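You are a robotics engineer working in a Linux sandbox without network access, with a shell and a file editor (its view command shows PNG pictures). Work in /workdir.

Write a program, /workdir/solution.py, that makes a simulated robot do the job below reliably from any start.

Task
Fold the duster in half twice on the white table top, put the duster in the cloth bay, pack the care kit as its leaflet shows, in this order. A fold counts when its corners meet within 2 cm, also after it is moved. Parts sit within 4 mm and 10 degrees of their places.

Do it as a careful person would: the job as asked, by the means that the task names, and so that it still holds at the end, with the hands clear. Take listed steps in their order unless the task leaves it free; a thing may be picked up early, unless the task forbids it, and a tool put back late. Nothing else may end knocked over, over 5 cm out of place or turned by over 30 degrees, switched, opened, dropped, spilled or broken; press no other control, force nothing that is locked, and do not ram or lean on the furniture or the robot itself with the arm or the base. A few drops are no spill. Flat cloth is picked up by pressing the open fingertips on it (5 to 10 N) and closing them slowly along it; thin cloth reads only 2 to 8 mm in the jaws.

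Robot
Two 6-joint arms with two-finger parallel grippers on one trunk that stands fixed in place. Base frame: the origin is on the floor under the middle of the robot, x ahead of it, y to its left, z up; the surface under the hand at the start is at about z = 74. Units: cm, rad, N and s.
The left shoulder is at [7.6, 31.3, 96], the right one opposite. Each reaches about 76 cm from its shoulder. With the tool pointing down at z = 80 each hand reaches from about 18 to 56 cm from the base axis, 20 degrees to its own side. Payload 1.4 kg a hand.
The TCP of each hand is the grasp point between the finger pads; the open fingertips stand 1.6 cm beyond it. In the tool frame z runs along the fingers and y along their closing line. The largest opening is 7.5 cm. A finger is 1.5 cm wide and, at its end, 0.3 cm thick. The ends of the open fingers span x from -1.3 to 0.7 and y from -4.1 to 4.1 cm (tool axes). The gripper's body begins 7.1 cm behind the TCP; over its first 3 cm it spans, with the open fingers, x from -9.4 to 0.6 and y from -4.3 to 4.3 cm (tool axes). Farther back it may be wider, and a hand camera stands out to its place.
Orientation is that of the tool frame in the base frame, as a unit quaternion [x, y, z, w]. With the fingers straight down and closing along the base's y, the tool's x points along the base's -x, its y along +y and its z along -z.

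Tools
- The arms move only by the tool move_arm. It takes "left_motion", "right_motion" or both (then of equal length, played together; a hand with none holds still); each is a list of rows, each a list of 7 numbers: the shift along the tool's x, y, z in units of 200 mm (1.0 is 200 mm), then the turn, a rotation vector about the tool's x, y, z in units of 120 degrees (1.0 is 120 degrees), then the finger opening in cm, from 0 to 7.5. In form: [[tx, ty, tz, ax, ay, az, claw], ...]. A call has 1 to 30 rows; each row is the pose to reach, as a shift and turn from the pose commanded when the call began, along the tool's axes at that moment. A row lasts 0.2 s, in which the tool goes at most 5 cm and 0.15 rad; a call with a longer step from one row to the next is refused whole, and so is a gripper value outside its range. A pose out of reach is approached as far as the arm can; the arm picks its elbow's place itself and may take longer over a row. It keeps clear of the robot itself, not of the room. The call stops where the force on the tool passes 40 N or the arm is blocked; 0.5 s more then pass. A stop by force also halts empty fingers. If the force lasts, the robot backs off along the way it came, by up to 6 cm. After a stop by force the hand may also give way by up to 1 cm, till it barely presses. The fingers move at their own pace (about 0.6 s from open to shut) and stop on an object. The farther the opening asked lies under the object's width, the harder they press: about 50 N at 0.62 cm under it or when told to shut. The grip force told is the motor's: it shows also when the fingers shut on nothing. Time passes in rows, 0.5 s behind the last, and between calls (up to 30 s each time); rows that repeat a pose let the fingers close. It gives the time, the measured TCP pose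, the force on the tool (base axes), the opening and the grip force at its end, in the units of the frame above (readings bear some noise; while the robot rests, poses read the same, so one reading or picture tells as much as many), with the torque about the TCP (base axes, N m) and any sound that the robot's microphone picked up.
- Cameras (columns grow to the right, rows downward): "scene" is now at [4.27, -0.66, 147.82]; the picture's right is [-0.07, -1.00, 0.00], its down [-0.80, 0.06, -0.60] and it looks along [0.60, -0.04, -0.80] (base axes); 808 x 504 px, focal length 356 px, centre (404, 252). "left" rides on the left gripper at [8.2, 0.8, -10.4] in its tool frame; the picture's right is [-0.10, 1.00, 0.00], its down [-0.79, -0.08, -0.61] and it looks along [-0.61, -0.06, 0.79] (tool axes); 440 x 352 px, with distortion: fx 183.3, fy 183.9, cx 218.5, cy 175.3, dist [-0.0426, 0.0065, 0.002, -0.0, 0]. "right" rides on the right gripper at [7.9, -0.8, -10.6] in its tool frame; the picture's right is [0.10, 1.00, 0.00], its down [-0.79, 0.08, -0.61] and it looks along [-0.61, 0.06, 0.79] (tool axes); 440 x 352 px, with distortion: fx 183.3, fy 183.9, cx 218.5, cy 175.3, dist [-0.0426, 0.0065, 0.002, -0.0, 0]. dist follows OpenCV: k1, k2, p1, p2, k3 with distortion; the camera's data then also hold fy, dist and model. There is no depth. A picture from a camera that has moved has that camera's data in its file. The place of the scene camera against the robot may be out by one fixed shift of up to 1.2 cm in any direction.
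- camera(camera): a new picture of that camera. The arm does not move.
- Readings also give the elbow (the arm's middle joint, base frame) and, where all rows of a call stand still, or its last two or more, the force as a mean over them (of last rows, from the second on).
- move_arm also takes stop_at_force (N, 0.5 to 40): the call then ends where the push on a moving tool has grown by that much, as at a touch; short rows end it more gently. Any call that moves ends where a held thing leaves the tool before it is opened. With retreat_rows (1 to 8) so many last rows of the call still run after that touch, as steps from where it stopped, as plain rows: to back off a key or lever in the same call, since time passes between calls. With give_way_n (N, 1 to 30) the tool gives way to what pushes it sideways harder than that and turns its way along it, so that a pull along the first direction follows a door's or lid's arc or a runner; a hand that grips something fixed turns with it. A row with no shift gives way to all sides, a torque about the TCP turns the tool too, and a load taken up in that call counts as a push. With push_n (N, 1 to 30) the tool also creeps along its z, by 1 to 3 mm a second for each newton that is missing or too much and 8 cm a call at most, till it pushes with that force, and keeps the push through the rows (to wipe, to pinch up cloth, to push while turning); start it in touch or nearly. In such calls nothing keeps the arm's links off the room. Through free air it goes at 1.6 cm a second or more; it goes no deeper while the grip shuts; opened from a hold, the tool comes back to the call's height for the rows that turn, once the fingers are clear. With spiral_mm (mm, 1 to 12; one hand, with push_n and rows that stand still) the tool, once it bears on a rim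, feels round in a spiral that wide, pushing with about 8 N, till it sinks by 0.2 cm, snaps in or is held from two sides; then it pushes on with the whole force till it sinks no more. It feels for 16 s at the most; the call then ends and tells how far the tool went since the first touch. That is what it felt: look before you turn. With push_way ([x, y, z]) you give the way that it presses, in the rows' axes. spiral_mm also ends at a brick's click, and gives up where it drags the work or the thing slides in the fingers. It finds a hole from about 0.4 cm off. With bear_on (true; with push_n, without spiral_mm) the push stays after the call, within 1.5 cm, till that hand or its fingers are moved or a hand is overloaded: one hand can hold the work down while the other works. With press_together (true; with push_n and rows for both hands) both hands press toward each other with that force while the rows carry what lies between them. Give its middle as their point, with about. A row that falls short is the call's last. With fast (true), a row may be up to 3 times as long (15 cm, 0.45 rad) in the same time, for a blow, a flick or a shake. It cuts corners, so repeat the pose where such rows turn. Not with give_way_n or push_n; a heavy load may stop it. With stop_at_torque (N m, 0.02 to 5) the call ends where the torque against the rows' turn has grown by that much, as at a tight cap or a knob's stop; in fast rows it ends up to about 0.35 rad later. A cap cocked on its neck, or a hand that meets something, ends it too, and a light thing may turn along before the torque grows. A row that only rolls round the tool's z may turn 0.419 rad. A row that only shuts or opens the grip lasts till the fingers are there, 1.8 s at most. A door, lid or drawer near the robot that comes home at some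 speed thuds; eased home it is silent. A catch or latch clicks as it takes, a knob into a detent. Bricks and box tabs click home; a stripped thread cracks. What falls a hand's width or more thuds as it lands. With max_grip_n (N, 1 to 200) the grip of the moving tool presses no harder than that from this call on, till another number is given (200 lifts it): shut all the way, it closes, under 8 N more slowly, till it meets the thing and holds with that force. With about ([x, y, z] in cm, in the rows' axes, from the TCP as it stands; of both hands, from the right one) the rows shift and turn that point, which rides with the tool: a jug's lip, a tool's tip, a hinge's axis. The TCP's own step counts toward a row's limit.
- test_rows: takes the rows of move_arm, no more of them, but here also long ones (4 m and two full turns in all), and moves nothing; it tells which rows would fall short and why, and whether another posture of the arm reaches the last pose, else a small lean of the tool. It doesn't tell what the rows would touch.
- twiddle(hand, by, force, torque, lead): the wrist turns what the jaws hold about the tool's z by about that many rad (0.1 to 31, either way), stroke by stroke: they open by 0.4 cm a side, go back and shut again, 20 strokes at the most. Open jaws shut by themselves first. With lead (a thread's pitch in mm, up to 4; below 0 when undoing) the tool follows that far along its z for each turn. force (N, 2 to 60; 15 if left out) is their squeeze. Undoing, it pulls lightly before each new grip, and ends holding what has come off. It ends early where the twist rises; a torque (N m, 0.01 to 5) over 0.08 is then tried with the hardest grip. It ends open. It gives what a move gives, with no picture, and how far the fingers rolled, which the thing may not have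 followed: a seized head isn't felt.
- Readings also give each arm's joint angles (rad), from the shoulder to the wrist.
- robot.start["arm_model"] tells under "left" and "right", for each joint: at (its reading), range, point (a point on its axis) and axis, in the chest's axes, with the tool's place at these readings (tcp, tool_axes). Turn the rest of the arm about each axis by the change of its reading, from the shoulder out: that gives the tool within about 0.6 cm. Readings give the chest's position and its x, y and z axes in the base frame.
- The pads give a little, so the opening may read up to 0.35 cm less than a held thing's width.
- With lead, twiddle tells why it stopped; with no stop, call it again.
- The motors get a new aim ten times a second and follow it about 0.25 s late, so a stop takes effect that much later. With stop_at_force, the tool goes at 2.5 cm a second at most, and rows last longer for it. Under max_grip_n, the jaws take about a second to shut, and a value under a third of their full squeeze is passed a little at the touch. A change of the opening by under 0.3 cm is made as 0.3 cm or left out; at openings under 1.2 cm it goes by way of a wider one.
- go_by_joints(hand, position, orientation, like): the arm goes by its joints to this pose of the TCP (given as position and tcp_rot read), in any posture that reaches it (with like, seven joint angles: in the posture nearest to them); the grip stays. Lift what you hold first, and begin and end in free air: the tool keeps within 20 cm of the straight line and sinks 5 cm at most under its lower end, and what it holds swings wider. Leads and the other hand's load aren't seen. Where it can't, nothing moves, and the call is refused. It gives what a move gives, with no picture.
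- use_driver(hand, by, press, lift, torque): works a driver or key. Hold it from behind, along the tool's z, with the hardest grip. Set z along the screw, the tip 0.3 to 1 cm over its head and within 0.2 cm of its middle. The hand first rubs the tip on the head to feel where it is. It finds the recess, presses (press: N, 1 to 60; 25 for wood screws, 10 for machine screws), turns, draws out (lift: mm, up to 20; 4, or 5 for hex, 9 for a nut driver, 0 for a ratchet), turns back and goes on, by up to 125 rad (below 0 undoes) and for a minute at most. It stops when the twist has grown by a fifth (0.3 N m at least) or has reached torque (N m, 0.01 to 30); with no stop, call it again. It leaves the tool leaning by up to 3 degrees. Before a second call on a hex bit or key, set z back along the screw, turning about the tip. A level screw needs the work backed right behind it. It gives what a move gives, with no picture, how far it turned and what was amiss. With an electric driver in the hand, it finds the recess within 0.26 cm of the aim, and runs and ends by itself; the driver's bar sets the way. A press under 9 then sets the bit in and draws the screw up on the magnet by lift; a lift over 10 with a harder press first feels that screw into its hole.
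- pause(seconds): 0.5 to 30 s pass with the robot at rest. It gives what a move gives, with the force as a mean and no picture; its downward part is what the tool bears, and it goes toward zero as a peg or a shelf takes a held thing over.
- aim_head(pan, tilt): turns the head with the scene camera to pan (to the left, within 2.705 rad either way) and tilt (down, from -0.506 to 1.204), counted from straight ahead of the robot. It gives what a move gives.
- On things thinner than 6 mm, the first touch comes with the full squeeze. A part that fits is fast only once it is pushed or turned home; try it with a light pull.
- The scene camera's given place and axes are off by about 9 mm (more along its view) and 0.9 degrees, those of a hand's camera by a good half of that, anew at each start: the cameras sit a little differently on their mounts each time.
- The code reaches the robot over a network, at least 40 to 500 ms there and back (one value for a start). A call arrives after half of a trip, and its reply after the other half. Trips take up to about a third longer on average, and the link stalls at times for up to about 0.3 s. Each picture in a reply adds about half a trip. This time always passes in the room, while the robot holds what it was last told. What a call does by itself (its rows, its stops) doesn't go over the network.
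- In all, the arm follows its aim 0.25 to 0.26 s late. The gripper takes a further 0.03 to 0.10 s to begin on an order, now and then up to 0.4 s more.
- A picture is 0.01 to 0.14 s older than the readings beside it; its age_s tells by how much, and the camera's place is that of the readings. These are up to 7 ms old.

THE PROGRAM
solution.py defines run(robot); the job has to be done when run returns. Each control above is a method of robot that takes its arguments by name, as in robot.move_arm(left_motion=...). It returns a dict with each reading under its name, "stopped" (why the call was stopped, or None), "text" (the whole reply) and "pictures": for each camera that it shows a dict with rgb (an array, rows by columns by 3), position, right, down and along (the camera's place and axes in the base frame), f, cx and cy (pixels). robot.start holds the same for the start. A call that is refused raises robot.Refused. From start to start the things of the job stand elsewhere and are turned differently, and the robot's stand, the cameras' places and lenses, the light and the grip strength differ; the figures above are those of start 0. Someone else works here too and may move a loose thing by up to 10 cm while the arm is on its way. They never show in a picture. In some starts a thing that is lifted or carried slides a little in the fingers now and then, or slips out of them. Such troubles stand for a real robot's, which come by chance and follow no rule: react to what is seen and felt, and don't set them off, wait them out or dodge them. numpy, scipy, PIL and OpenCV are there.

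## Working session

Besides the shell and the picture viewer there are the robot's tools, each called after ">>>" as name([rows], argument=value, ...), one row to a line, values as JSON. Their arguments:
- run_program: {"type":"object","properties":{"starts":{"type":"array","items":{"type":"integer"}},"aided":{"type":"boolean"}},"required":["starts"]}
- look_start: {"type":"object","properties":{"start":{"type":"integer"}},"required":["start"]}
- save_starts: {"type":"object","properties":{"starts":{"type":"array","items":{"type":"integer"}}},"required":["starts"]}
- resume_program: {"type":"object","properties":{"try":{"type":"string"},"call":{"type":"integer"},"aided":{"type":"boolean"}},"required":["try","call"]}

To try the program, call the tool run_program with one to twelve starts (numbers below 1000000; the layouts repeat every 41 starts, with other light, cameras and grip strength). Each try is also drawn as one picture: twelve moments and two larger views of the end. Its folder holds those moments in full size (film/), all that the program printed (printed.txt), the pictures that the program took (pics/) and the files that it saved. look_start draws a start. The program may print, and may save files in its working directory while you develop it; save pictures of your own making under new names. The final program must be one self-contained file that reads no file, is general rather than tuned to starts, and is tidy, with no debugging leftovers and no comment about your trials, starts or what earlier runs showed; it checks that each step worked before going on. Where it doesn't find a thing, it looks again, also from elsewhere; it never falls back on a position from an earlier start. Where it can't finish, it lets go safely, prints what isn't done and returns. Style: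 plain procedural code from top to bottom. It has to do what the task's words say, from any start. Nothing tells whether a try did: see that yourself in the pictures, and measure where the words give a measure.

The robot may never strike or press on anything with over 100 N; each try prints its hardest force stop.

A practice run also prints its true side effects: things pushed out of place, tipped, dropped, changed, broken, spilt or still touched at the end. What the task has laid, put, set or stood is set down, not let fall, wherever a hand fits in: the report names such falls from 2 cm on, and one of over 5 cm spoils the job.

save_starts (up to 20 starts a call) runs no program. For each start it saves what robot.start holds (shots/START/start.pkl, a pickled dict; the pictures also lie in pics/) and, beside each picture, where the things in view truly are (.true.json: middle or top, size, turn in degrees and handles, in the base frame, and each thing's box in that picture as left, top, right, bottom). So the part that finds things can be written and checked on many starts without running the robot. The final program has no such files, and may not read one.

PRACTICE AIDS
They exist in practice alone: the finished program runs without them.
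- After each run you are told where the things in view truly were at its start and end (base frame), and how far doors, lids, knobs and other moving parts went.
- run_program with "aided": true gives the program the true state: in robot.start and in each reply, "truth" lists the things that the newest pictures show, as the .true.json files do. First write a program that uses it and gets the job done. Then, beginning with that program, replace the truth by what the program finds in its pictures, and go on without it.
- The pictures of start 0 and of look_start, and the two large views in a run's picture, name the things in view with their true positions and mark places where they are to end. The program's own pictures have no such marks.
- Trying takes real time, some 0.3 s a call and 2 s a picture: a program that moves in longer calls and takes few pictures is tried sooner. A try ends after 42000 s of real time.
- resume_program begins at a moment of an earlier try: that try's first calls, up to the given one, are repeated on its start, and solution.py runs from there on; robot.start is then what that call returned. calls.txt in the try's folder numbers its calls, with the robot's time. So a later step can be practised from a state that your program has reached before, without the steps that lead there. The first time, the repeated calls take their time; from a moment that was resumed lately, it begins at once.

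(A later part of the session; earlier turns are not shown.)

```bash
cd /workdir/dev; sed -n 1,400p e_cloth.py | grep -v '# DEV'
```

```text
# ---------------------------------------------------------------- seeing the duster

CLOTH = 28.8
CLOTH_Z = TABLE_Z + 0.15
SPACING = 0.25


def cloth_mask(view, pale=False):
    """Which pixels show the orange duster. Seen at a flat angle it is pale; against the caddy's card it must not be."""
    view = leaving_out(view, [placed(PARTS[name]["edges"][0], pose) for name, pose in S["parts"].items()])
    caddy = np.vstack([placed(CADDY["edges"][0] * [1, 1, up], S["caddy"]) for up in (0, 1)])
    off_caddy = leaving_out(view, [caddy])["free"] > 0
    red, yellow, _ = np.moveaxis(cv2.GaussianBlur(view["tones"], (0, 0), 0.6), -1, 0)
    core = (red > 0.26) & (red < 0.72) & (yellow > np.where(off_caddy, 0.3 if pale else 0.52, 0.6))
    core = cv2.dilate(cv2.morphologyEx(np.uint8(core), cv2.MORPH_OPEN, np.ones((2, 2))), np.ones((5, 5)))
    return core * (red + yellow > np.where(off_caddy, 0.45 if pale else 0.55, 0.9)) * view["free"]


def outline_along(contour, places):
    """The places along a contour in a grid of them, anticlockwise in even steps."""
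    points = places[contour[:, 0, 1], contour[:, 0, 0], :2]
    points = points if cv2.contourArea(np.float32(points), oriented=True) > 0 else points[::-1]
    points = sum(np.roll(points, shift, 0) for shift in (-1, 0, 1)) / 3
    way = np.append(0, np.cumsum(np.linalg.norm(np.diff(points, axis=0), axis=1)))
    return np.stack([np.interp(np.arange(0, way[-1], SPACING), way, column) for column in points.T], 1)


def cloth_outline(view):
    """The duster's outline on the table, or None."""
    x, y = (middle + np.arange(-half, half, 0.125) for middle, half in zip(S["table"], TABLE_HALF + 2))
    places = np.stack(np.broadcast_arrays(x, y[:, None], CLOTH_Z), -1)
    covered = sample(np.float32(cloth_mask(view)), project(view, places), 0)
    contours = cv2.findContours(np.uint8(cv2.GaussianBlur(covered, (0, 0), 1.0) > 0.45), cv2.RETR_EXTERNAL,
                                cv2.CHAIN_APPROX_NONE)[0]
    largest = max(contours, key=cv2.contourArea, default=None)
    return None if largest is None or cv2.contourArea(largest) < 12 * 64 else outline_along(largest, places)


def area_of(outline):
    return cv2.contourArea(np.float32(outline))


def see_cloth(tag=""):
    """The duster's outline from the head; if it does not show there, from the hands that are free."""
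    view = look("scene")
    outline = cloth_outline(view)
    for hand in SIDE:
        if outline is None and not any(map(has_cloth, SIDE)):
            views = overviews(at(S["zone"] + [8, 20 * SIDE[hand]], TABLE_Z), hand)
            outlines = [cloth_outline(view) for view in views]
            outline = max((one for one in outlines if one is not None), key=area_of, default=None)
    if outline is None:
        raise Failed("the duster is not to be found")
    return outline


def line_of(points):
    """The line through these points: a point on it, its direction, and their mean distance from it."""
    _, sizes, axes = np.linalg.svd(points - points.mean(0), full_matrices=False)
    return points.mean(0), axes[0] * np.sign(axes[0] @ (points[-1] - points[0])), sizes[1] / math.sqrt(len(points))


def leg_of(outline, corner, way, first, last):
    """The outline between two distances from a corner, anticlockwise (way 1) or clockwise."""
    return outline[(corner["index"] + int(way) * np.arange(round(first / SPACING), round(last / SPACING))) % len(outline)]


def ear_at(outline, tip):
    """The length of the legs of the dog-ear that the outline lacks at this tip."""
    return math.sqrt(2) * np.linalg.norm(outline - tip, axis=1).min()


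def corner_at(outline, index, first, last):
    """The corner at this point of the outline, judged by its legs between two distances from there: its tip, the way
    into the cloth, and a flaw below 1 if it is square. Legs that begin farther off pass over a dog-ear."""
    corner = {"index": index, "tip": outline[index], "legs": last}
    (a, along_a, rough_a), (b, along_b, rough_b) = (line_of(leg_of(outline, corner, way, first, last)) for way in (1, -1))
    angle = wrap(angle_of(along_b) - angle_of(along_a))
    corner["inward"] = heading(angle_of(along_a) + angle % (2 * math.pi) / 2)
    if not 0.6 < angle < 2.5:
        return dict(corner, flaw=9.0)
    crossing = a + along_a * np.linalg.solve(np.column_stack([along_a, -along_b]), b - a)[0]
    blunt = max(0.0, norm(crossing - corner["tip"]) - first + 0.55)
    flaw = norm([(angle - math.pi / 2) / 0.5, max(rough_a, rough_b) / 0.25, blunt / 0.9, 0.6 * (first > 1)])
    tip = corner["tip"] + (crossing - corner["tip"]) * (flaw < 1) * (1.0 if first > 1 else 0.5)
    return dict(corner, tip=tip, flaw=flaw, ear=ear_at(outline, tip))


def sharp_points(outline, steps, least):
    """The indices at which an outline, taken over so many steps either way, bends outwards by at least this angle."""
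    ahead, behind = np.roll(outline, -steps, 0) - outline, outline - np.roll(outline, steps, 0)
    bend = np.arctan2(behind[:, 0] * ahead[:, 1] - behind[:, 1] * ahead[:, 0], (ahead * behind).sum(1))
    sharpest = np.max([np.roll(bend, shift) for shift in range(1 - steps, steps)], 0)
    return np.nonzero((bend == sharpest) & (bend > least))[0]


def corners_of(outline):
    """The corners at all points where the outline sticks out."""
    legs = [(0.75, 4.75), (2.75, 7.0)] + [(5.5, 11.0)] * (openness(outline) > 0.76)
    return [min((corner_at(outline, i, *leg) for leg in legs), key=lambda corner: corner["flaw"])
            for i in sharp_points(outline, 8, 0.6)]


def corner_in(view, corner, reach, z=CLOTH_Z):
    """Fits a right angle to the duster in a close picture, within reach of this corner. Gives it, or None."""
    legs = corner.get("legs", 4.75)
    steps = np.arange(-reach - legs - 1.5, reach + legs + 1.5, 0.1)
    pixels = project(view, np.stack(np.broadcast_arrays(corner["tip"][0] + steps, corner["tip"][1] + steps[:, None], z), -1))
    free = sample(view["free"], pixels, 0)
    inside = cv2.GaussianBlur((2 * sample(np.float32(cloth_mask(view, True)), pixels, 0) - 1) * free, (0, 0), 2.0)
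    shifts, best = grid((-reach, -reach), (reach, reach), 0.1), (0.55, None)
    lengths, depths = np.repeat(np.linspace(0.18, 0.95, 13) * legs, 6), np.tile(np.linspace(-0.75, 0.75, 6), 13)
    for turn in np.linspace(-8, 8, 13) / legs ** 2:
        a, b = (heading(angle_of(corner["inward"]) + turn + side * math.pi / 4) for side in (1, -1))
        probes = np.vstack([np.outer(lengths, a) + np.outer(depths, b), np.outer(lengths, b) + np.outer(depths, a)])
        scores = (sample(inside, (shifts[:, None] + probes - steps[0]) / 0.1) * np.tile(np.sign(depths), 2)).mean(1)
        scores -= 0.02 * np.linalg.norm(shifts, axis=1) + 0.05 * abs(turn)
        if scores.max() > best[0]:
            shift = shifts[scores.argmax()]
            blunt = sample(inside, (shift + np.array([[1.1, 1.1], [1.7, 0.5], [0.5, 1.7]]) @ [a, b]
                                    - steps[0]) / 0.1).mean() < 0
            best = (scores.max(), dict(corner, tip=corner["tip"] + shift, inward=unit(a + b), blunt=blunt, fit=scores.max()))
    return best[1]


def rectangle_of(outline):
    """The rectangle round an outline: its middle, its long side's heading (ahead or to the right), length and width."""
    middle, sizes, angle = cv2.minAreaRect(np.float32(outline))
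    angle = wrap(math.radians(angle + 90 * (sizes[1] > sizes[0])) + math.pi / 4, math.pi) - math.pi / 4
    return np.array(middle), angle, max(sizes), min(sizes)


def openness(outline):
    return area_of(outline) / CLOTH ** 2


# ---------------------------------------------------------------- holding the duster

# A scoop has one fingertip on the table this far outside an edge, and the other on the cloth this far inside it.
OUTSIDE, DEEP = 1.2, 4.0
# The hands scoop an edge this far in from its corners, and pinch a corner this far from its tip.
INSET, OFF_TIP = 1.5, 2.7
# Held by a hem, the duster hangs this long.
HANGS = 25.8
# One layer reads less than this between the fingers when it is pinched from above, and when it is scooped.
TOP_LAYER, ONE_LAYER = 0.225, 0.26
# Laying an end down, the fingers trail by this angle and stop this far short of its place.
TRAIL, HELD = 0.65, 2.3
# The hands keep an edge taut by drawing this much apart.
TAUT = 0.6
# A dog-ear shows to the head from this size on.
EAR = 1.9


class LostHold(Exception):
    """The duster is not in the fingers as it should be."""


def has_cloth(hand):
    return S["grip"][hand] < 0.5 and gap(hand) > max(0.07, S["grip"][hand] + 0.03)


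def tip_of(hand):
    return placed(TIP, S["pose"][hand])


def lag_of(hand, most):
    """How far the soft arm has stayed behind its aim."""
    return np.clip(S["aim"][hand][0] - S["pose"][hand][0], -most, most)


def between_hands():
    return (tip_of("left") - tip_of("right"))[:2]


def holding(hand, spot, height, R, towards=None):
    """The pose with the fingertips at this height over spot, leaning outwards as far as the reach needs."""
    tip = at(spot, S["felt table"][hand] + height)
    axis = at(left_of(heading(bearing(hand, spot)) if towards is None else towards), 0)
    for lean in np.arange(0, 1.2, 0.025):
        leant = rot(-lean * axis) @ R
        if margin(hand, tip - leant @ TIP, leant, slice(1, 4)) > 0.1:
            break
    return tip - leant @ TIP, leant


def pitch_for(span):
    """How far two hands that face each other lean apart, with their fingertips this far from each other."""
    return max(0.22, 1.12 - 0.045 * span)


def facing(end, ahead, span, stations):
    """The ways of both hands, facing each other across a line that runs ahead to end, through stations: how far
    short of that end, how high, and how much the fingers trail."""
    along = left_of(ahead)
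    return {hand: [holding(hand, end + side * span / 2 * along - short * ahead, height,
                           rot(at(along * sum(trail), 0)) @ tool(angle_of(-side * along), pitch_for(span)), ahead)
                   for short, height, *trail in stations] for hand, side in SIDE.items()}


def abreast(stations, span):
    """The same over the zone, through stations (how far from its near end, how high)."""
    return facing(S["zone"], heading(0), span, [(-x, height) for x, height in stations])


def in_caddy_frame(spots):
    return (spots - S["caddy"][0][:2]) @ S["caddy"][1][:2, :2]


def level_at(spot):
    """How high over the table the duster rests at this spot."""
    x, y = in_caddy_frame(spot)
    if abs(x) > CADDY_HALF[0] or abs(y) > CADDY_HALF[1]:
        return 0.0
    return FLOOR_Z if x > BAY_X - BAY_HALF else FOAM_Z


def cloth_obstacles():
    """What a hand has to keep off when it reaches for the duster, which may lie on the caddy or in its bay."""
    things = obstacles(("duster", "caddy", "bay"))
    pieces = [(-11, 0, 6.35, 11, FOAM_Z - 0.6)] + [(BAY_X + 10.8 * x, 10.8 * y, 0.5 + 10.5 * abs(y), 0.5 + 10.5 * abs(x), RIM_Z)
                                                   for x, y in ((1, 0), (-1, 0), (0, 1), (0, -1))]
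    for k, (x, y, half_x, half_y, height) in enumerate(pieces):
        things[k] = (chain(S["caddy"], (np.array([x, y, 0]), np.eye(3))), np.array([half_x, half_y, height]), False)
    return things


def pinching(hand, spot, yaws, pitch):
    """The first pose with both fingertips on spot, closing across one of yaws and clear of everything; or None."""
    things = cloth_obstacles()
    for yaw in yaws:
        for lean in sorted(pitch + np.arange(-0.7, 0.6, 0.1), key=lambda lean: abs(lean - pitch - 0.01)):
            R = tool(yaw, lean)
            pose = (at(spot, TABLE_Z + level_at(spot) + 0.7 * abs(math.sin(lean))) - R @ TIP, R)
            if -0.55 < lean < 0.75 and min(margin(hand, *raised(pose, up)) for up in (0, 5)) > 0.08 and \
                    clearance(placed(hand_points(5.5), raised(pose, 0.3)), things) > 0.6 and has_room(hand, pose):
                return pose
    return None


def hold_at(hand, spot, yaws, pitch, opening=DEEP + OUTSIDE, corner=None, still=(0, 0)):
    """A plan for a pinch, or None if the hand cannot get there. The hand's camera will aim it by the corner. The
    finger on the side that still points to keeps its place while they close."""
    pose = pinching(hand, spot, yaws, pitch)
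    return pose and {"pose": pose, "spot": spot, "yaws": np.array(yaws), "pitch": pitch, "opening": opening,
                     "corner": corner, "still": np.array(still)}


def corner_hold(hand, corner, way, pitch, inset, depth, outside=OUTSIDE):
    """The plan for pinching the edge that leaves a corner anticlockwise (way 1) or clockwise: inset along that edge,
    with one fingertip at this depth inside it and the other one outside."""
    along, inward = (heading(angle_of(corner["inward"]) + side * way * math.pi / 4) for side in (-1, 1))
    return hold_at(hand, corner["tip"] + along * inset + inward * (depth - outside) / 2,
                   angle_of(along) + np.array([0, 0.25, -0.25]), pitch, depth + outside, corner, inward * (outside > 0))


def fit_together(holds):
    """Whether both hands can take their holds, and the poses a little higher, without meeting each other."""
    if not all(holds.values()):
        return False
    poses = {hand: holds[hand]["pose"] for hand in SIDE}
    clouds = [placed(hand_points(5.5), pose) for pose in poses.values()]
    nearer = 0.5 * unit(poses["right"][0] - poses["left"][0]) - [0, 1.2, 0]
    places = {hand: [poses[hand][0] + nearer * side * inward + UP * up
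                     for inward, up in ((-6, 14), (1, 14), (1, 9), (1, 5), (1, 0.5))] for hand, side in SIDE.items()}
    ways = {hand: [(p, reachable_pose(hand, p, wrist_angles(hand, *poses[hand]))) for p in places[hand]] for hand in SIDE}
    return cKDTree(clouds[0]).query(clouds[1])[0].min() > 2.5 and accepted(ways)


def approach(goals):
    """Takes the empty hands over everything to these poses; one after the other if they meet on the way."""
    if all(norm(goal[0] - S["aim"][hand][0]) < 16 for hand, goal in goals.items()) and \
            travel({hand: [raised(goal, 1.0), goal, goal] for hand, goal in goals.items()}):
        return
    ways = {hand: way_over(hand, goal) for hand, goal in goals.items()}
    if not travel({hand: way[:1] * (max(map(len, ways.values())) - len(way)) + way for hand, way in ways.items()}):
        withdraw([hand for hand in SIDE if not has_cloth(hand)])
        if not all(go_over(hand, goal) for hand, goal in sorted(goals.items(), key=lambda pair: -pair[1][0][0])):
            raise LostHold


def press(frames, force, **options):
    """Runs the rows with the fingertips pressed on what lies under them."""
    down = np.mean([R.T @ -UP for _, R, _ in frames[0].values()], 0)
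    return play(frames, push_n=force, push_way=[float(v) for v in unit(down)], **options)


def give_of(hand, pose):
    """How far a pressed arm gives: outwards, and along its fingers."""
    return 0.018 * (pose[0] - BASE[hand])[:2] + 1.3 * pose[1][:2, 2]


def bear_evenly(poses, force):
    """Presses the open fingertips down at these poses and rolls the hands till both tips bear alike."""
    shifts = {hand: -give_of(hand, pose) for hand, pose in poses.items()}
    turns = {hand: at(0.025 * left_of(heading(bearing(hand, p))), 0) for hand, (p, _) in poses.items()}
    gains, levers = {hand: 0.02 for hand in poses}, {hand: 0.0 for hand in poses}
    for rows in (7, 3, 3, 3, 3, 3):
        press([{hand: (S["aim"][hand][0] + at(shifts[hand] * share, -0.04 * (k + 1)),
                       rot(turns[hand] * share) @ S["aim"][hand][1], S["grip"][hand]) for hand in poses}
               for k, share in enumerate(np.linspace(0, 1, rows) if rows > 3 else np.ones(rows))], force)
        bearing_well = []
        for hand, pose in poses.items():
            axis = unit(np.cross(pose[1][:, 1], UP))
            twist, load = axis @ S["last"][hand + "_wrist_torque"], S["last"][hand + "_ft_force"][2]
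            lever = np.clip(100 * twist / max(load, 3.0) / (S["grip"][hand] / 2), -1, 1)
            gains[hand] *= 0.55 if lever * levers[hand] < -0.1 else 1.0
            shifts[hand], turns[hand] = 0.5 * (placed(TIP, pose) - tip_of(hand))[:2], gains[hand] * lever * axis
            levers[hand] = lever
            bearing_well.append(abs(lever) < 0.45 and load > 0.7 * force)
        if all(bearing_well):
            break
    for hand, pose in poses.items():
        S["felt table"][hand] = TABLE_Z + np.clip((tip_of(hand) - placed(TIP, pose))[2] - 0.1, -0.7, 0.7)


def pinch(holds, force, lead):
    """Pinches up the cloth as planned and lifts it a little. A fingertip sticks on the table, so the soft arms can be
    told to go inwards by lead beforehand, and to lean that way."""
    poses, openings = ({hand: hold[key] for hand, hold in holds.items()} for key in ("pose", "opening"))
    if not play(rows_through([{hand: (*raised(pose, up), openings[hand]) for hand, pose in poses.items()}
                              for up in (3.0, 1.2, 0.8)], 3.0)):
        raise LostHold
    behind = {hand: lag_of(hand, 0.8) for hand in poses}
    play([{hand: (p + behind[hand] * [1, 1, 0.5] + UP * 0.5, R, openings[hand]) for hand, (p, R) in poses.items()}] * 2)
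    bear_evenly(poses, force)
    for _ in range(3):
        openings = {hand: min(openings[hand], gap(hand)) * (gap(hand) > 0.5) for hand in poses}
        shares = [0, 0] * (lead > 0) + [*np.linspace(0, 1, round(max(openings.values()) / 0.4) + 1), 1]
        if press([{hand: (S["aim"][hand][0] + at(holds[hand]["still"] * (lead + share * opening / 2), -0.04 * (k + 1)),
                          rot(at(0.01 * lead * left_of(holds[hand]["still"]), 0)) @ S["aim"][hand][1],
                          float(opening * (1 - share))) for hand, opening in openings.items()}
                  for k, share in enumerate(shares)], force):
            break
        lead = 0.0
    S["grip"].update({hand: 0.0 for hand in poses})
    play(rows_through([{hand: (*raised(S["aim"][hand], 4.0), 0.0) for hand in poses}] * 2, 2.0))
    resync(*poses)
    if max(map(gap, poses)) > 0.5:
        set_grip(poses, [0.0] * 4)


def aimed(hand, hold, layers, reach=2.5):
    """The same plan after a look with the hand's camera; None if the duster is no longer there, or its corner is
    not found where several layers are to be taken."""
    view, corner, spot = look(hand), hold["corner"], hold["spot"]
    z = CLOTH_Z + 0.1 * (layers - 1) + level_at(spot)
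    seen = corner and corner_in(view, corner, reach, z)
    if seen is None:
        pixels = project(view, np.column_stack([grid(spot - 3.5, spot + 3.5, 0.5), np.full(225, z)]))
        covered = sample(np.float32(cloth_mask(view, True)), pixels, 0).sum()
        return hold if covered >= 0.15 * sample(view["free"], pixels, 0).sum() and layers == 1 else None
    turn = wrap(angle_of(seen["inward"]) - angle_of(corner["inward"]))
    R = rot([0, 0, turn])[:2, :2]
    return hold_at(hand, seen["tip"] + R @ (spot - corner["tip"]), hold["yaws"] + turn, hold["pitch"], hold["opening"],
                   seen, R @ hold["still"]) or (hold if layers == 1 else None)


def hovering(hold):
    """The pose over a hold from which the hand's camera also sees its corner."""
    p, R = hold["pose"]
    to_corner = hold["corner"]["tip"] - hold["spot"] if hold["corner"] else np.zeros(2)
    return p + at(unit(to_corner) * max(0.3 * norm(to_corner), norm(to_corner) - 2.5), 5.0), R


def next_try(hold, layers, too_thick):
    """The plan after a pinch that got nothing: it reaches farther in; or that got too much: it moves along the edge."""
    if too_thick:
        return dict(hold, opening=hold["opening"] - 0.5, spot=hold["spot"] + 2 * heading(hold["yaws"][0]))
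    more, steady = (0.8, 0.5) if layers == 1 else (0.1 * layers, 1.0)
    return dict(hold, opening=min(OPEN, hold["opening"] + more), spot=hold["spot"] + more / 2 * hold["still"],
                still=steady * hold["still"])


def take_up(holds, force=6, layers=1):
    """The hands go to their holds and pinch up the duster, trying again where they get nothing, or more than the top
    layer that they were meant to take. Gives the holds taken."""
    S["grip"].update({hand: hold["opening"] for hand, hold in holds.items()})
    approach({hand: hovering(hold) for hand, hold in holds.items()})
    hands = list(holds)
    for tries in range({1: 3, 2: 2, 4: 5}[layers]):
        holds = dict(holds, **{hand: aimed(hand, holds[hand], layers) for hand in hands})
        if not all(holds.values()):
            break
        pinch({hand: holds[hand] for hand in hands}, force, 1.6 * (layers == 2))
        too_thick = [hand for hand in hands if tries < 2 and holds[hand]["corner"] and not holds[hand]["still"].any()
                     and gap(hand) > TOP_LAYER]
        if too_thick:
```

```bash
cd /workdir/dev; sed -n 401,770p e_cloth.py | grep -v '# DEV'
```

```text
            travel({hand: [raised(S["aim"][hand], -1.8)] for hand in too_thick}, 1.0)
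            let_go(*too_thick, wide=4.0)
        hands = [hand for hand in holds if not has_cloth(hand) or gap(hand) < 0.12 * (layers > 1)]
        if not hands:
            return holds
        holds.update({hand: next_try(holds[hand], layers, hand in too_thick) for hand in hands})
        play([{hand: (*hovering(holds[hand]), holds[hand]["opening"]) for hand in hands}] * 3)
    raise LostHold


def carry_cloth(ways, step=3.0):
    """Takes the hands that hold the duster along their ways. After a stop they go on if they still hold it."""
    frames = rows_through(frames_along(ways, step))
    for _ in range(4):
        if play(frames) or not all(map(has_cloth, ways)):
            break
        nearest = np.argmin([sum(norm(frame[hand][0] - S["pose"][hand][0]) for hand in ways) for frame in frames])
        frames = frames[min(nearest + 2, len(frames) - 1):]
    if not all(has_cloth(hand) and norm(way[-1][0] - S["pose"][hand][0]) < 8 for hand, way in ways.items()):
        raise LostHold


def let_go(*hands, wide=3.0):
    """Opens the fingers close over the table and lifts them off the cloth."""
    play([{hand: (*raised(S["aim"][hand], 0.05 * k), wide * min(k, 5) / 5) for hand in hands} for k in range(1, 7)])
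    travel({hand: [raised(S["aim"][hand], 7.0)] for hand in hands}, step=2.5)


def withdraw(hands=tuple(SIDE)):
    """Takes the hands up and apart, then out of the head's view."""
    ways = {}
    for hand in hands:
        p, R = S["aim"][hand]
        if abs(p[1]) < 40:
            away = p + [max(0.0, 28 - p[0]), 8 * SIDE[hand], 7 * (p[2] < 92)]
            ways[hand] = [(away, wrist_pose(hand, away, wrist_angles(hand, p, R)))]
    if ways:
        travel(ways)
    park(*hands)


def trailing_way(hand):
    """A way that lifts the duster off the table and draws it across the zone, so that its farthest corner trails."""
    side, here = SIDE[hand], tip_of(hand)[:2]
    first, last = S["zone"] + [7, -16 * side], S["zone"] + [12, 18 * side]
    way = [(here, 8 + 2 * level_at(here)), (0.6 * here + 0.4 * (S["zone"] + [12, 0]), 28), (first + [2, 6 * side], 39),
           (first, 39), (0.9 * first + 0.1 * last, 34), (0.1 * first + 0.9 * last, 4), (last, 2)]
    return [holding(hand, spot, height, tool(-0.7 * side, 0.3)) for spot, height in way]


def lay_aside():
    """After a mishap: lays down in the zone what a hand still holds, and takes the hands away."""
    resync(*SIDE)
    holders = [hand for hand in SIDE if has_cloth(hand)]
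    high = any(tip_of(hand)[2] > TABLE_Z + 8 for hand in holders)
    if len(holders) == 2 and high:
        travel(abreast([(2, 20), (20, 2)], max(11.0, norm(between_hands()) - 1)))
    empty = [hand for hand in SIDE if hand not in holders]
    S["grip"].update({hand: 3.0 for hand in empty})
    withdraw(empty)
    if len(holders) == 1 and high:
        travel({holders[0]: trailing_way(holders[0])})
    if holders:
        travel({hand: [raised(S["aim"][hand], min(0.0, TABLE_Z + level_at(tip_of(hand)[:2]) + 2 - tip_of(hand)[2]))]
                for hand in holders})
        let_go(*holders)
    withdraw()


# ---------------------------------------------------------------- spreading the duster

def hanging_stations(x):
    """Stations that lift the duster from where the hands hold it till it hangs free at x."""
    here = (tip_of("left") + tip_of("right"))[0] / 2 - S["zone"][0]
    return [(0.85 * here + 0.15 * x, 13), (0.4 * here + 0.6 * x, 25), (x, HANGS + 4)]


def lay_out(span, length=None):
    """Lifts the duster by both hands and lays it down going away from the robot, so that its lower end trails.
    If it is not known how long it hangs, the hands first draw it taut."""
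    first, last = (max(21.0 - S["zone"][0], -7), (1.5, 1.6)) if length else (-4.0, (3, 2.2))
    carry_cloth(abreast(hanging_stations(first), span))
    while span - norm(between_hands()) < 1.2 and span < 40 and not length:
        span += 2.5
        carry_cloth(abreast([(first, HANGS + 4)], span))
    if not length:
        span = norm(between_hands())
        length = HANGS - 6 * (span > 31)
    # The lower end first only grazes the table, so that it trails and does not tuck under.
    graze = [(first, length + 0.8)] * 4 + [(5, length - 0.9), (9, length - 3)]
    carry_cloth(abreast(graze + [(length + last[0], last[1])], span), 2.0)
    S["trailing"] = S["zone"]


def edge_hold(hand, corner, way, pitch, top_only):
    """The plan for taking an edge at its corner, or beside a dog-ear. With both fingertips on the cloth it takes only
    the top layer."""
    inset = corner["ear"] + 1 if corner.get("ear", 0) > 2.4 else INSET
    return corner_hold(hand, corner, way, pitch, *((inset + 0.6, 5.7, -0.5) if top_only else (inset, DEEP)))


def by_edge(outline, corners):
    """Hangs the duster by the corners of an edge that faces the robot. If it lay open, it is then folded in half;
    else it is laid out again."""
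    top_only, pitch = openness(outline) < 0.6, pitch_for(norm(corners["left"]["tip"] - corners["right"]["tip"]) - 2 * INSET)
    holds = {hand: edge_hold(hand, corner, SIDE[hand], pitch, top_only) for hand, corner in corners.items()}
    if not fit_together(holds):
        return False
    seen = [hold["corner"] for hold in take_up(holds).values()]
    length, span = norm(seen[0]["tip"] - seen[1]["tip"]), norm(between_hands())
    whole = openness(outline) > 0.72 and length > CLOTH - 0.6 and span > 25 and \
        not any(corner.get("blunt", True) for corner in seen)
    if not (whole and max(map(gap, SIDE)) < ONE_LAYER and first_fold(span + TAUT)):
        lay_out(span, HANGS - top_only)
        let_hem_go()
    return True


def let_hem_go():
    """Lets go of the hem by which the duster was laid out. The corners are then due to be brushed."""
    slip_off(heading(0), min(5.0, leaflet_x() - tip_of("right")[0]))
    S["ears"] = {(end, hand): (least, 9.0) for end, least in (("far", 0.0), ("near", EAR)) for hand in SIDE}


def turn_out(near, far, holds, mirrored):
    """The near hand takes a corner, the other one the edge beside it. They hang the duster and lay it out sideways,
    so that the corner's other edge comes to face the robot."""
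    take_up(holds)
    side, span = SIDE[near], np.clip(norm(between_hands()), 17.0, 19.5)
    across, out = heading(-0.44 * side), heading(1.13 * side)
    inner = np.array([max(32.5, S["zone"][0] + 3), max(-10.0, S["table"][1] - 7) if near == "left" else 10.0])
    start, way = (inner - out * 2, out) if mirrored else (inner + out * (HANGS + 3), -out)

    def ways(stations):
        return {near: [holding(near, spot, height, tool(angle_of(across), 0.3)) for spot, height in stations],
                far: [holding(far, spot + span * across, max(height, 3.5), tool(bearing(far, spot + span * across)))
                      for spot, height in stations]}

    carry_cloth({hand: [raised(S["aim"][hand], 8.0)] for hand in SIDE})
    carry_cloth(ways([(start + 8 * way + [2, 0], HANGS + 6), (start, HANGS + 6)]))
    stations = ((0, HANGS + 1.5), (2, HANGS - 1), (HANGS + 1, 3.5), (HANGS + 4, 0.8))
    carry_cloth(ways([(start + way * gone, height) for gone, height in stations]))
    let_go(*SIDE, wide=5.0)
    S["trailing"] = start


def by_corner(outline, corner, way):
    """Takes a square corner and the straight edge that leaves it this way round."""
    leg = leg_of(outline, corner, way, 0, 26)
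    near, far = sorted(SIDE, key=lambda hand: SIDE[hand] * (leg[81] - corner["tip"])[1])
    at_corner = edge_hold(near, corner, way, 0.3, openness(outline) < 0.6)
    for k in (81, 89, 73, 95) if at_corner else ():
        spot = leg[k] + 3.0 * way * left_of(unit(leg[k + 8] - leg[k - 8]))
        holds = {near: at_corner, far: hold_at(far, spot, bearing(far, spot) + np.array([0, 0.5, -0.5, 1, -1]), 0.0)}
        if fit_together(holds):
            turn_out(near, far, holds, way != SIDE[near])
            return True
    return False


def end_hold(hand, end, other):
    """The plan for pinching a point that sticks out, facing the other hand's point."""
    along = other - end["tip"]
    inward = unit(end["inward"] + 0.3 * unit(along))
    return hold_at(hand, end["tip"] + OFF_TIP * inward, [angle_of(inward + weight * unit(along)) for weight in (0.5, 2, 9)],
                   pitch_for(norm(along) - 4))


def by_ends(outline, left, right):
    """Takes two points that stick out and lays the duster out between them."""
    holds = {"left": end_hold("left", left, right["tip"]), "right": end_hold("right", right, left["tip"])}
    if not fit_together(holds):
        return False
    take_up(holds)
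    lay_out(max(norm(between_hands()) - 1, 15.0))
    let_go(*SIDE)
    return True


def by_point(outline, edge, inward):
    """One hand takes the top layer near the border and draws the duster across the zone. The other one takes the
    corner that trails, and both lay it out."""
    for hand in sorted(SIDE, key=lambda hand: norm(edge - BASE[hand][:2]) + 15 * SIDE[hand] * inward[1]):
        hold = hold_at(hand, edge + 4.2 * inward, angle_of(inward) + np.array([0, 0.5, -0.5, math.pi, 1, -1]), 0.1, 4.6)
        if hold:
            break
    else:
        return False
    take_up({hand: hold})
    carry_cloth({hand: trailing_way(hand)}, 3.5)
    other, held = other_hand(hand), tip_of(hand)[:2]
    tail = max(corners_of(see_cloth("tail")), key=lambda end: norm(end["tip"] - held), default=None)
    hold = tail and norm(tail["tip"] - held) > 18 and end_hold(other, tail, held)
    if hold and gap(hand) < 0.45:
        take_up({other: hold})
        lay_out(max(norm(between_hands()) - 1, 15.0))
        let_go(*SIDE)
    else:
        let_go(hand)
        S["trailing"] = tail["tip"] if tail else S["zone"]
    return True


def square_corners(outline):
    """By end and hand, the corners of a duster that lies nearly square, whether they show or not; else none."""
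    middle, angle, length, width = rectangle_of(outline)
    ahead = heading(wrap(angle, math.pi / 2))
    across = np.ptp(outline @ left_of(ahead))
    if openness(outline) < 0.7 or area_of(outline) < 0.85 * length * width or abs(across - CLOTH) > 1.5:
        return {}
    near = middle + ahead * (((outline - middle) @ ahead).min() + 0.3)
    ends = {"far": end_corners(near + ahead * CLOTH, ahead, across - 0.4), "near": end_corners(near, -ahead, across - 0.4)}
    return {end: {hand: dict(corner, ear=ear_at(outline, corner["tip"])) for hand, corner in corners.items()}
            for end, corners in ends.items()}


def brush_ears(outline):
    """Brushes the corners that are due at one end; each is due again while its dog-ear shrinks. Tells whether any was."""
    for end, corners in square_corners(outline).items() if S["ears"] else ():
        due = {hand: corner for hand, corner in corners.items()
               if S["ears"][end, hand][0] < corner["ear"] < S["ears"][end, hand][1]}
        for hand, corner in due.items():
            S["ears"][end, hand] = (EAR, corner["ear"] - 0.4)
            corner["tip"][0] = min(corner["tip"][0], leaflet_x() + 0.3 if hand == "right" else math.inf)
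        if due:
            brush(due, *((13.0, 0.5) if end == "far" else (8.0, -0.5)))
            S["last step"] = "brush"
            return True
    return False


def ways_to_spread(outline):
    """What the duster might be taken by: (merit, the step, its arguments)."""
    corners, middle, is_open, found = corners_of(outline), outline.mean(0), openness(outline) > 0.33, []
    for first in corners:
        from_tail, flaw = norm(first["tip"] - S["trailing"]), min(first["flaw"], 1.5)
        found.append((8 + 25 * (not is_open) + 0.5 * norm(first["tip"] - middle) - 0.2 * from_tail - 2 * flaw, by_point,
                      (first["tip"], unit(first["inward"] + unit(middle - first["tip"])))))
        for way in (1, -1):
            rough = line_of(leg_of(outline, first, way, 1, 21))[2]
            if flaw < 1 and rough < 0.55 and is_open:
                found.append((39 - 8 * flaw - 0.3 * from_tail - 10 * rough, by_corner, (first, way)))
        for second in corners:
            between, along = first["tip"] - second["tip"], (second["index"] - first["index"]) % len(outline) * SPACING
            length, flaws = norm(between), (flaw, min(second["flaw"], 1.5))
            if unit(between)[1] > 0.5 and length > 17:
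                merit = min(length, 28) - 4 * sum(flaws) - 0.3 * (first["tip"] + second["tip"] - 2 * middle)[0]
                found.append((merit - 10 * (along > length + 8 and openness(outline) > 0.6), by_ends, (first, second)))
                if max(flaws) < 1.1 and 24.5 < length < CLOTH + 1.4 and 21 < along < length + 1.5 and openness(outline) > 0.45:
                    merit = 65 if length > CLOTH - 1.2 else 40
                    found.append((merit - sum(flaws), by_edge, ({"left": first, "right": second},)))
    if square_corners(outline):
        found.append((52, by_edge, (square_corners(outline)["near"],)))
    for k in range(0, len(outline), 16):
        found.append((0.0, by_point, (outline[k - 4], left_of(unit(outline[k] - outline[k - 8])))))
    return found


def spread_more(outline):
    """Makes the most promising step towards a duster that hangs by one hem. The longer this takes, the more the choice
    is varied; a step is not readily made twice running, least of all after a mishap."""
    def rank(way):
        again = (way[1].__name__ == S["last step"]) * ((way[1] is not by_corner) + S["losses"])
        return (S["chance"] + 4 * S["losses"]) * S["dice"].normal() - way[0] + 15 * again

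    S.update(chance=min(S["chance"] + 0.5, 5.0), ears={})
    for _, step, arguments in sorted(ways_to_spread(outline), key=rank):
        S["last step"] = step.__name__
        if step(outline, *arguments):
            return
    raise Failed("the duster lies out of reach")


# ---------------------------------------------------------------- folding

# How far short of the far end, and how high, the hands pass as they lay half of the duster down and turn back over it.
FOLDING = [(1, HANGS - 0.9), (5, 23), (10.5, 20), (15, 17.3), (18.3, 14.5), (16, 11), (13, 9.2), (9.5, 6.3, 0.3 * TRAIL)]


def end_corners(end, outward, width):
    """By hand, the corners of an end of this width as they should be."""
    along = left_of(outward) * np.sign(outward[0])
    return {hand: {"tip": end + side * width / 2 * along, "inward": unit(-outward - side * along), "legs": 7.0}
            for hand, side in SIDE.items()}


def open_along(way, steps, hands=tuple(SIDE)):
    """Lets go of what was laid down going this way. The fingers on that side keep their place while the others open;
    each step gives the opening, and how far the hands have gone on and up."""
    start, frames = {hand: S["aim"][hand] for hand in hands}, []
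    for opening, ahead, up in steps:
        frames.append({})
        for hand, (p, R) in start.items():
            tip = placed(TIP, (p, R)) + R[:, 1] * np.sign(R[:2, 1] @ -way) * opening / 2 + at(way * ahead, up)
            frames[-1][hand] = (*holding(hand, tip[:2], tip[2] - S["felt table"][hand], R), opening)
    play(frames)


def slip_off(way, reach=5.0):
    """The fingers open a little as they go on, so that the hem unrolls between them and slides out."""
    steps = [(0.7, 0.6, 0)] + [(1.5, ahead, 0) for ahead in np.arange(1.4, reach, 0.67)]
    open_along(way, steps + [(3.0, reach + 0.3, 1.0), (4.5, reach + 0.3, 3.5)])


def lay_on(far, span):
    """Lays the hem that the hands hold on the far corners, a little short of the end that the second fold will turn
    over. Gives these corners as last seen."""
    ahead = -left_of(unit(far["left"]["tip"] - far["right"]["tip"]))
    for stations in ([(HELD + 3.0, 3.1, TRAIL)] * 2, [(HELD + 0.8, 1.6, TRAIL)] + [(HELD, 1.1, TRAIL)] * 2):
        ends = {hand: corner["tip"] + lag_of(hand, 3.0)[:2] * [0, 1] for hand, corner in far.items()}
        carry_cloth(facing((ends["left"] + ends["right"]) / 2 - [0, 0.3], ahead, span, stations), 1.2)
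        if len(stations) == 2:
            far = {hand: corner_in(look(hand), dict(corner, legs=4.75), 1.5, CLOTH_Z + 0.2) or corner
                   for hand, corner in far.items()}
    slip_off(ahead)
    return far


def brush(corners, start, yaw=0.5):
    """A pinch leaves a corner curled. From start inside these corners, the shut fingertips feel for the cloth, pass
    outwards close over it, and press the corners flat. They make up for the arms' lag on the way."""
    def poses(inside, height):
        return {hand: (at(corner["tip"] + corner["inward"] * [inside, min(inside, 5.0)], levels[hand] + height)
                       - axes[hand] @ TIP + behind[hand], axes[hand]) for hand, corner in corners.items()}

    def run_through(stations):
        return play(rows_through([{hand: (*pose, 0.0) for hand, pose in poses(*station).items()} for station in stations], 0.8))

    axes = {hand: holding(hand, corner["tip"], 0.0, tool(-yaw * SIDE[hand]))[1] for hand, corner in corners.items()}
    levels = {hand: S["felt table"][hand] + level_at(corner["tip"] + start * corner["inward"])
              for hand, corner in corners.items()}
    behind = {hand: np.zeros(3) for hand in corners}
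    S["grip"].update({hand: 0.0 for hand in corners})
    approach(poses(start + 2, 4.0))
    for k, stations in enumerate([[(start, 2.0)], [(start + 1.5, 2.2), (start, 0.9)], [(start - 1, 0.55), (4.5, 0.55)]]):
        if not run_through(stations + stations[-1:]):
            break
        behind = {hand: lag_of(hand, 2.0) for hand in corners}
        if k == 0:
            run_through([(start, -1.0)] * 2)
            levels = {hand: tip_of(hand)[2] for hand in corners}
    else:
        run_through([(0.2, 0.5)] + [(0.2, -1.0)] * 3 + [(0.2, 2.4), (1.0, 2.4)] + [(1.0, -1.0)] * 3)
    travel({hand: [raised(S["aim"][hand], 3.0), pose] for hand, pose in poses(2.5, 5.0).items()}, 1.5)


def first_fold(span):
    """With a hem in the hands: hangs the duster, lays its lower half down towards the robot and the hem on its far
    end. Tells whether that end came to lie flat; if not, the hands still hold the duster."""
    end = S["first fold's end"]
    carry_cloth(abreast(hanging_stations(end[0] + 8 - S["zone"][0]), span))
    carry_cloth(facing(end, heading(0), span, [(-8, HANGS + 2)] + [(-8, HANGS + 0.8)] * 4 + FOLDING), 1.5)
    far = {hand: corner_in(look(hand), corner, 4.0) for hand, corner in end_corners(end, heading(0), CLOTH).items()}
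    between = all(far.values()) and far["left"]["tip"] - far["right"]["tip"]
    if abs(norm(between) - CLOTH - 0.3) > 1.3 or abs(between[0]) > 1.5 or \
            any(corner["fit"] < 0.68 + 0.04 * corner["blunt"] for corner in far.values()):
```

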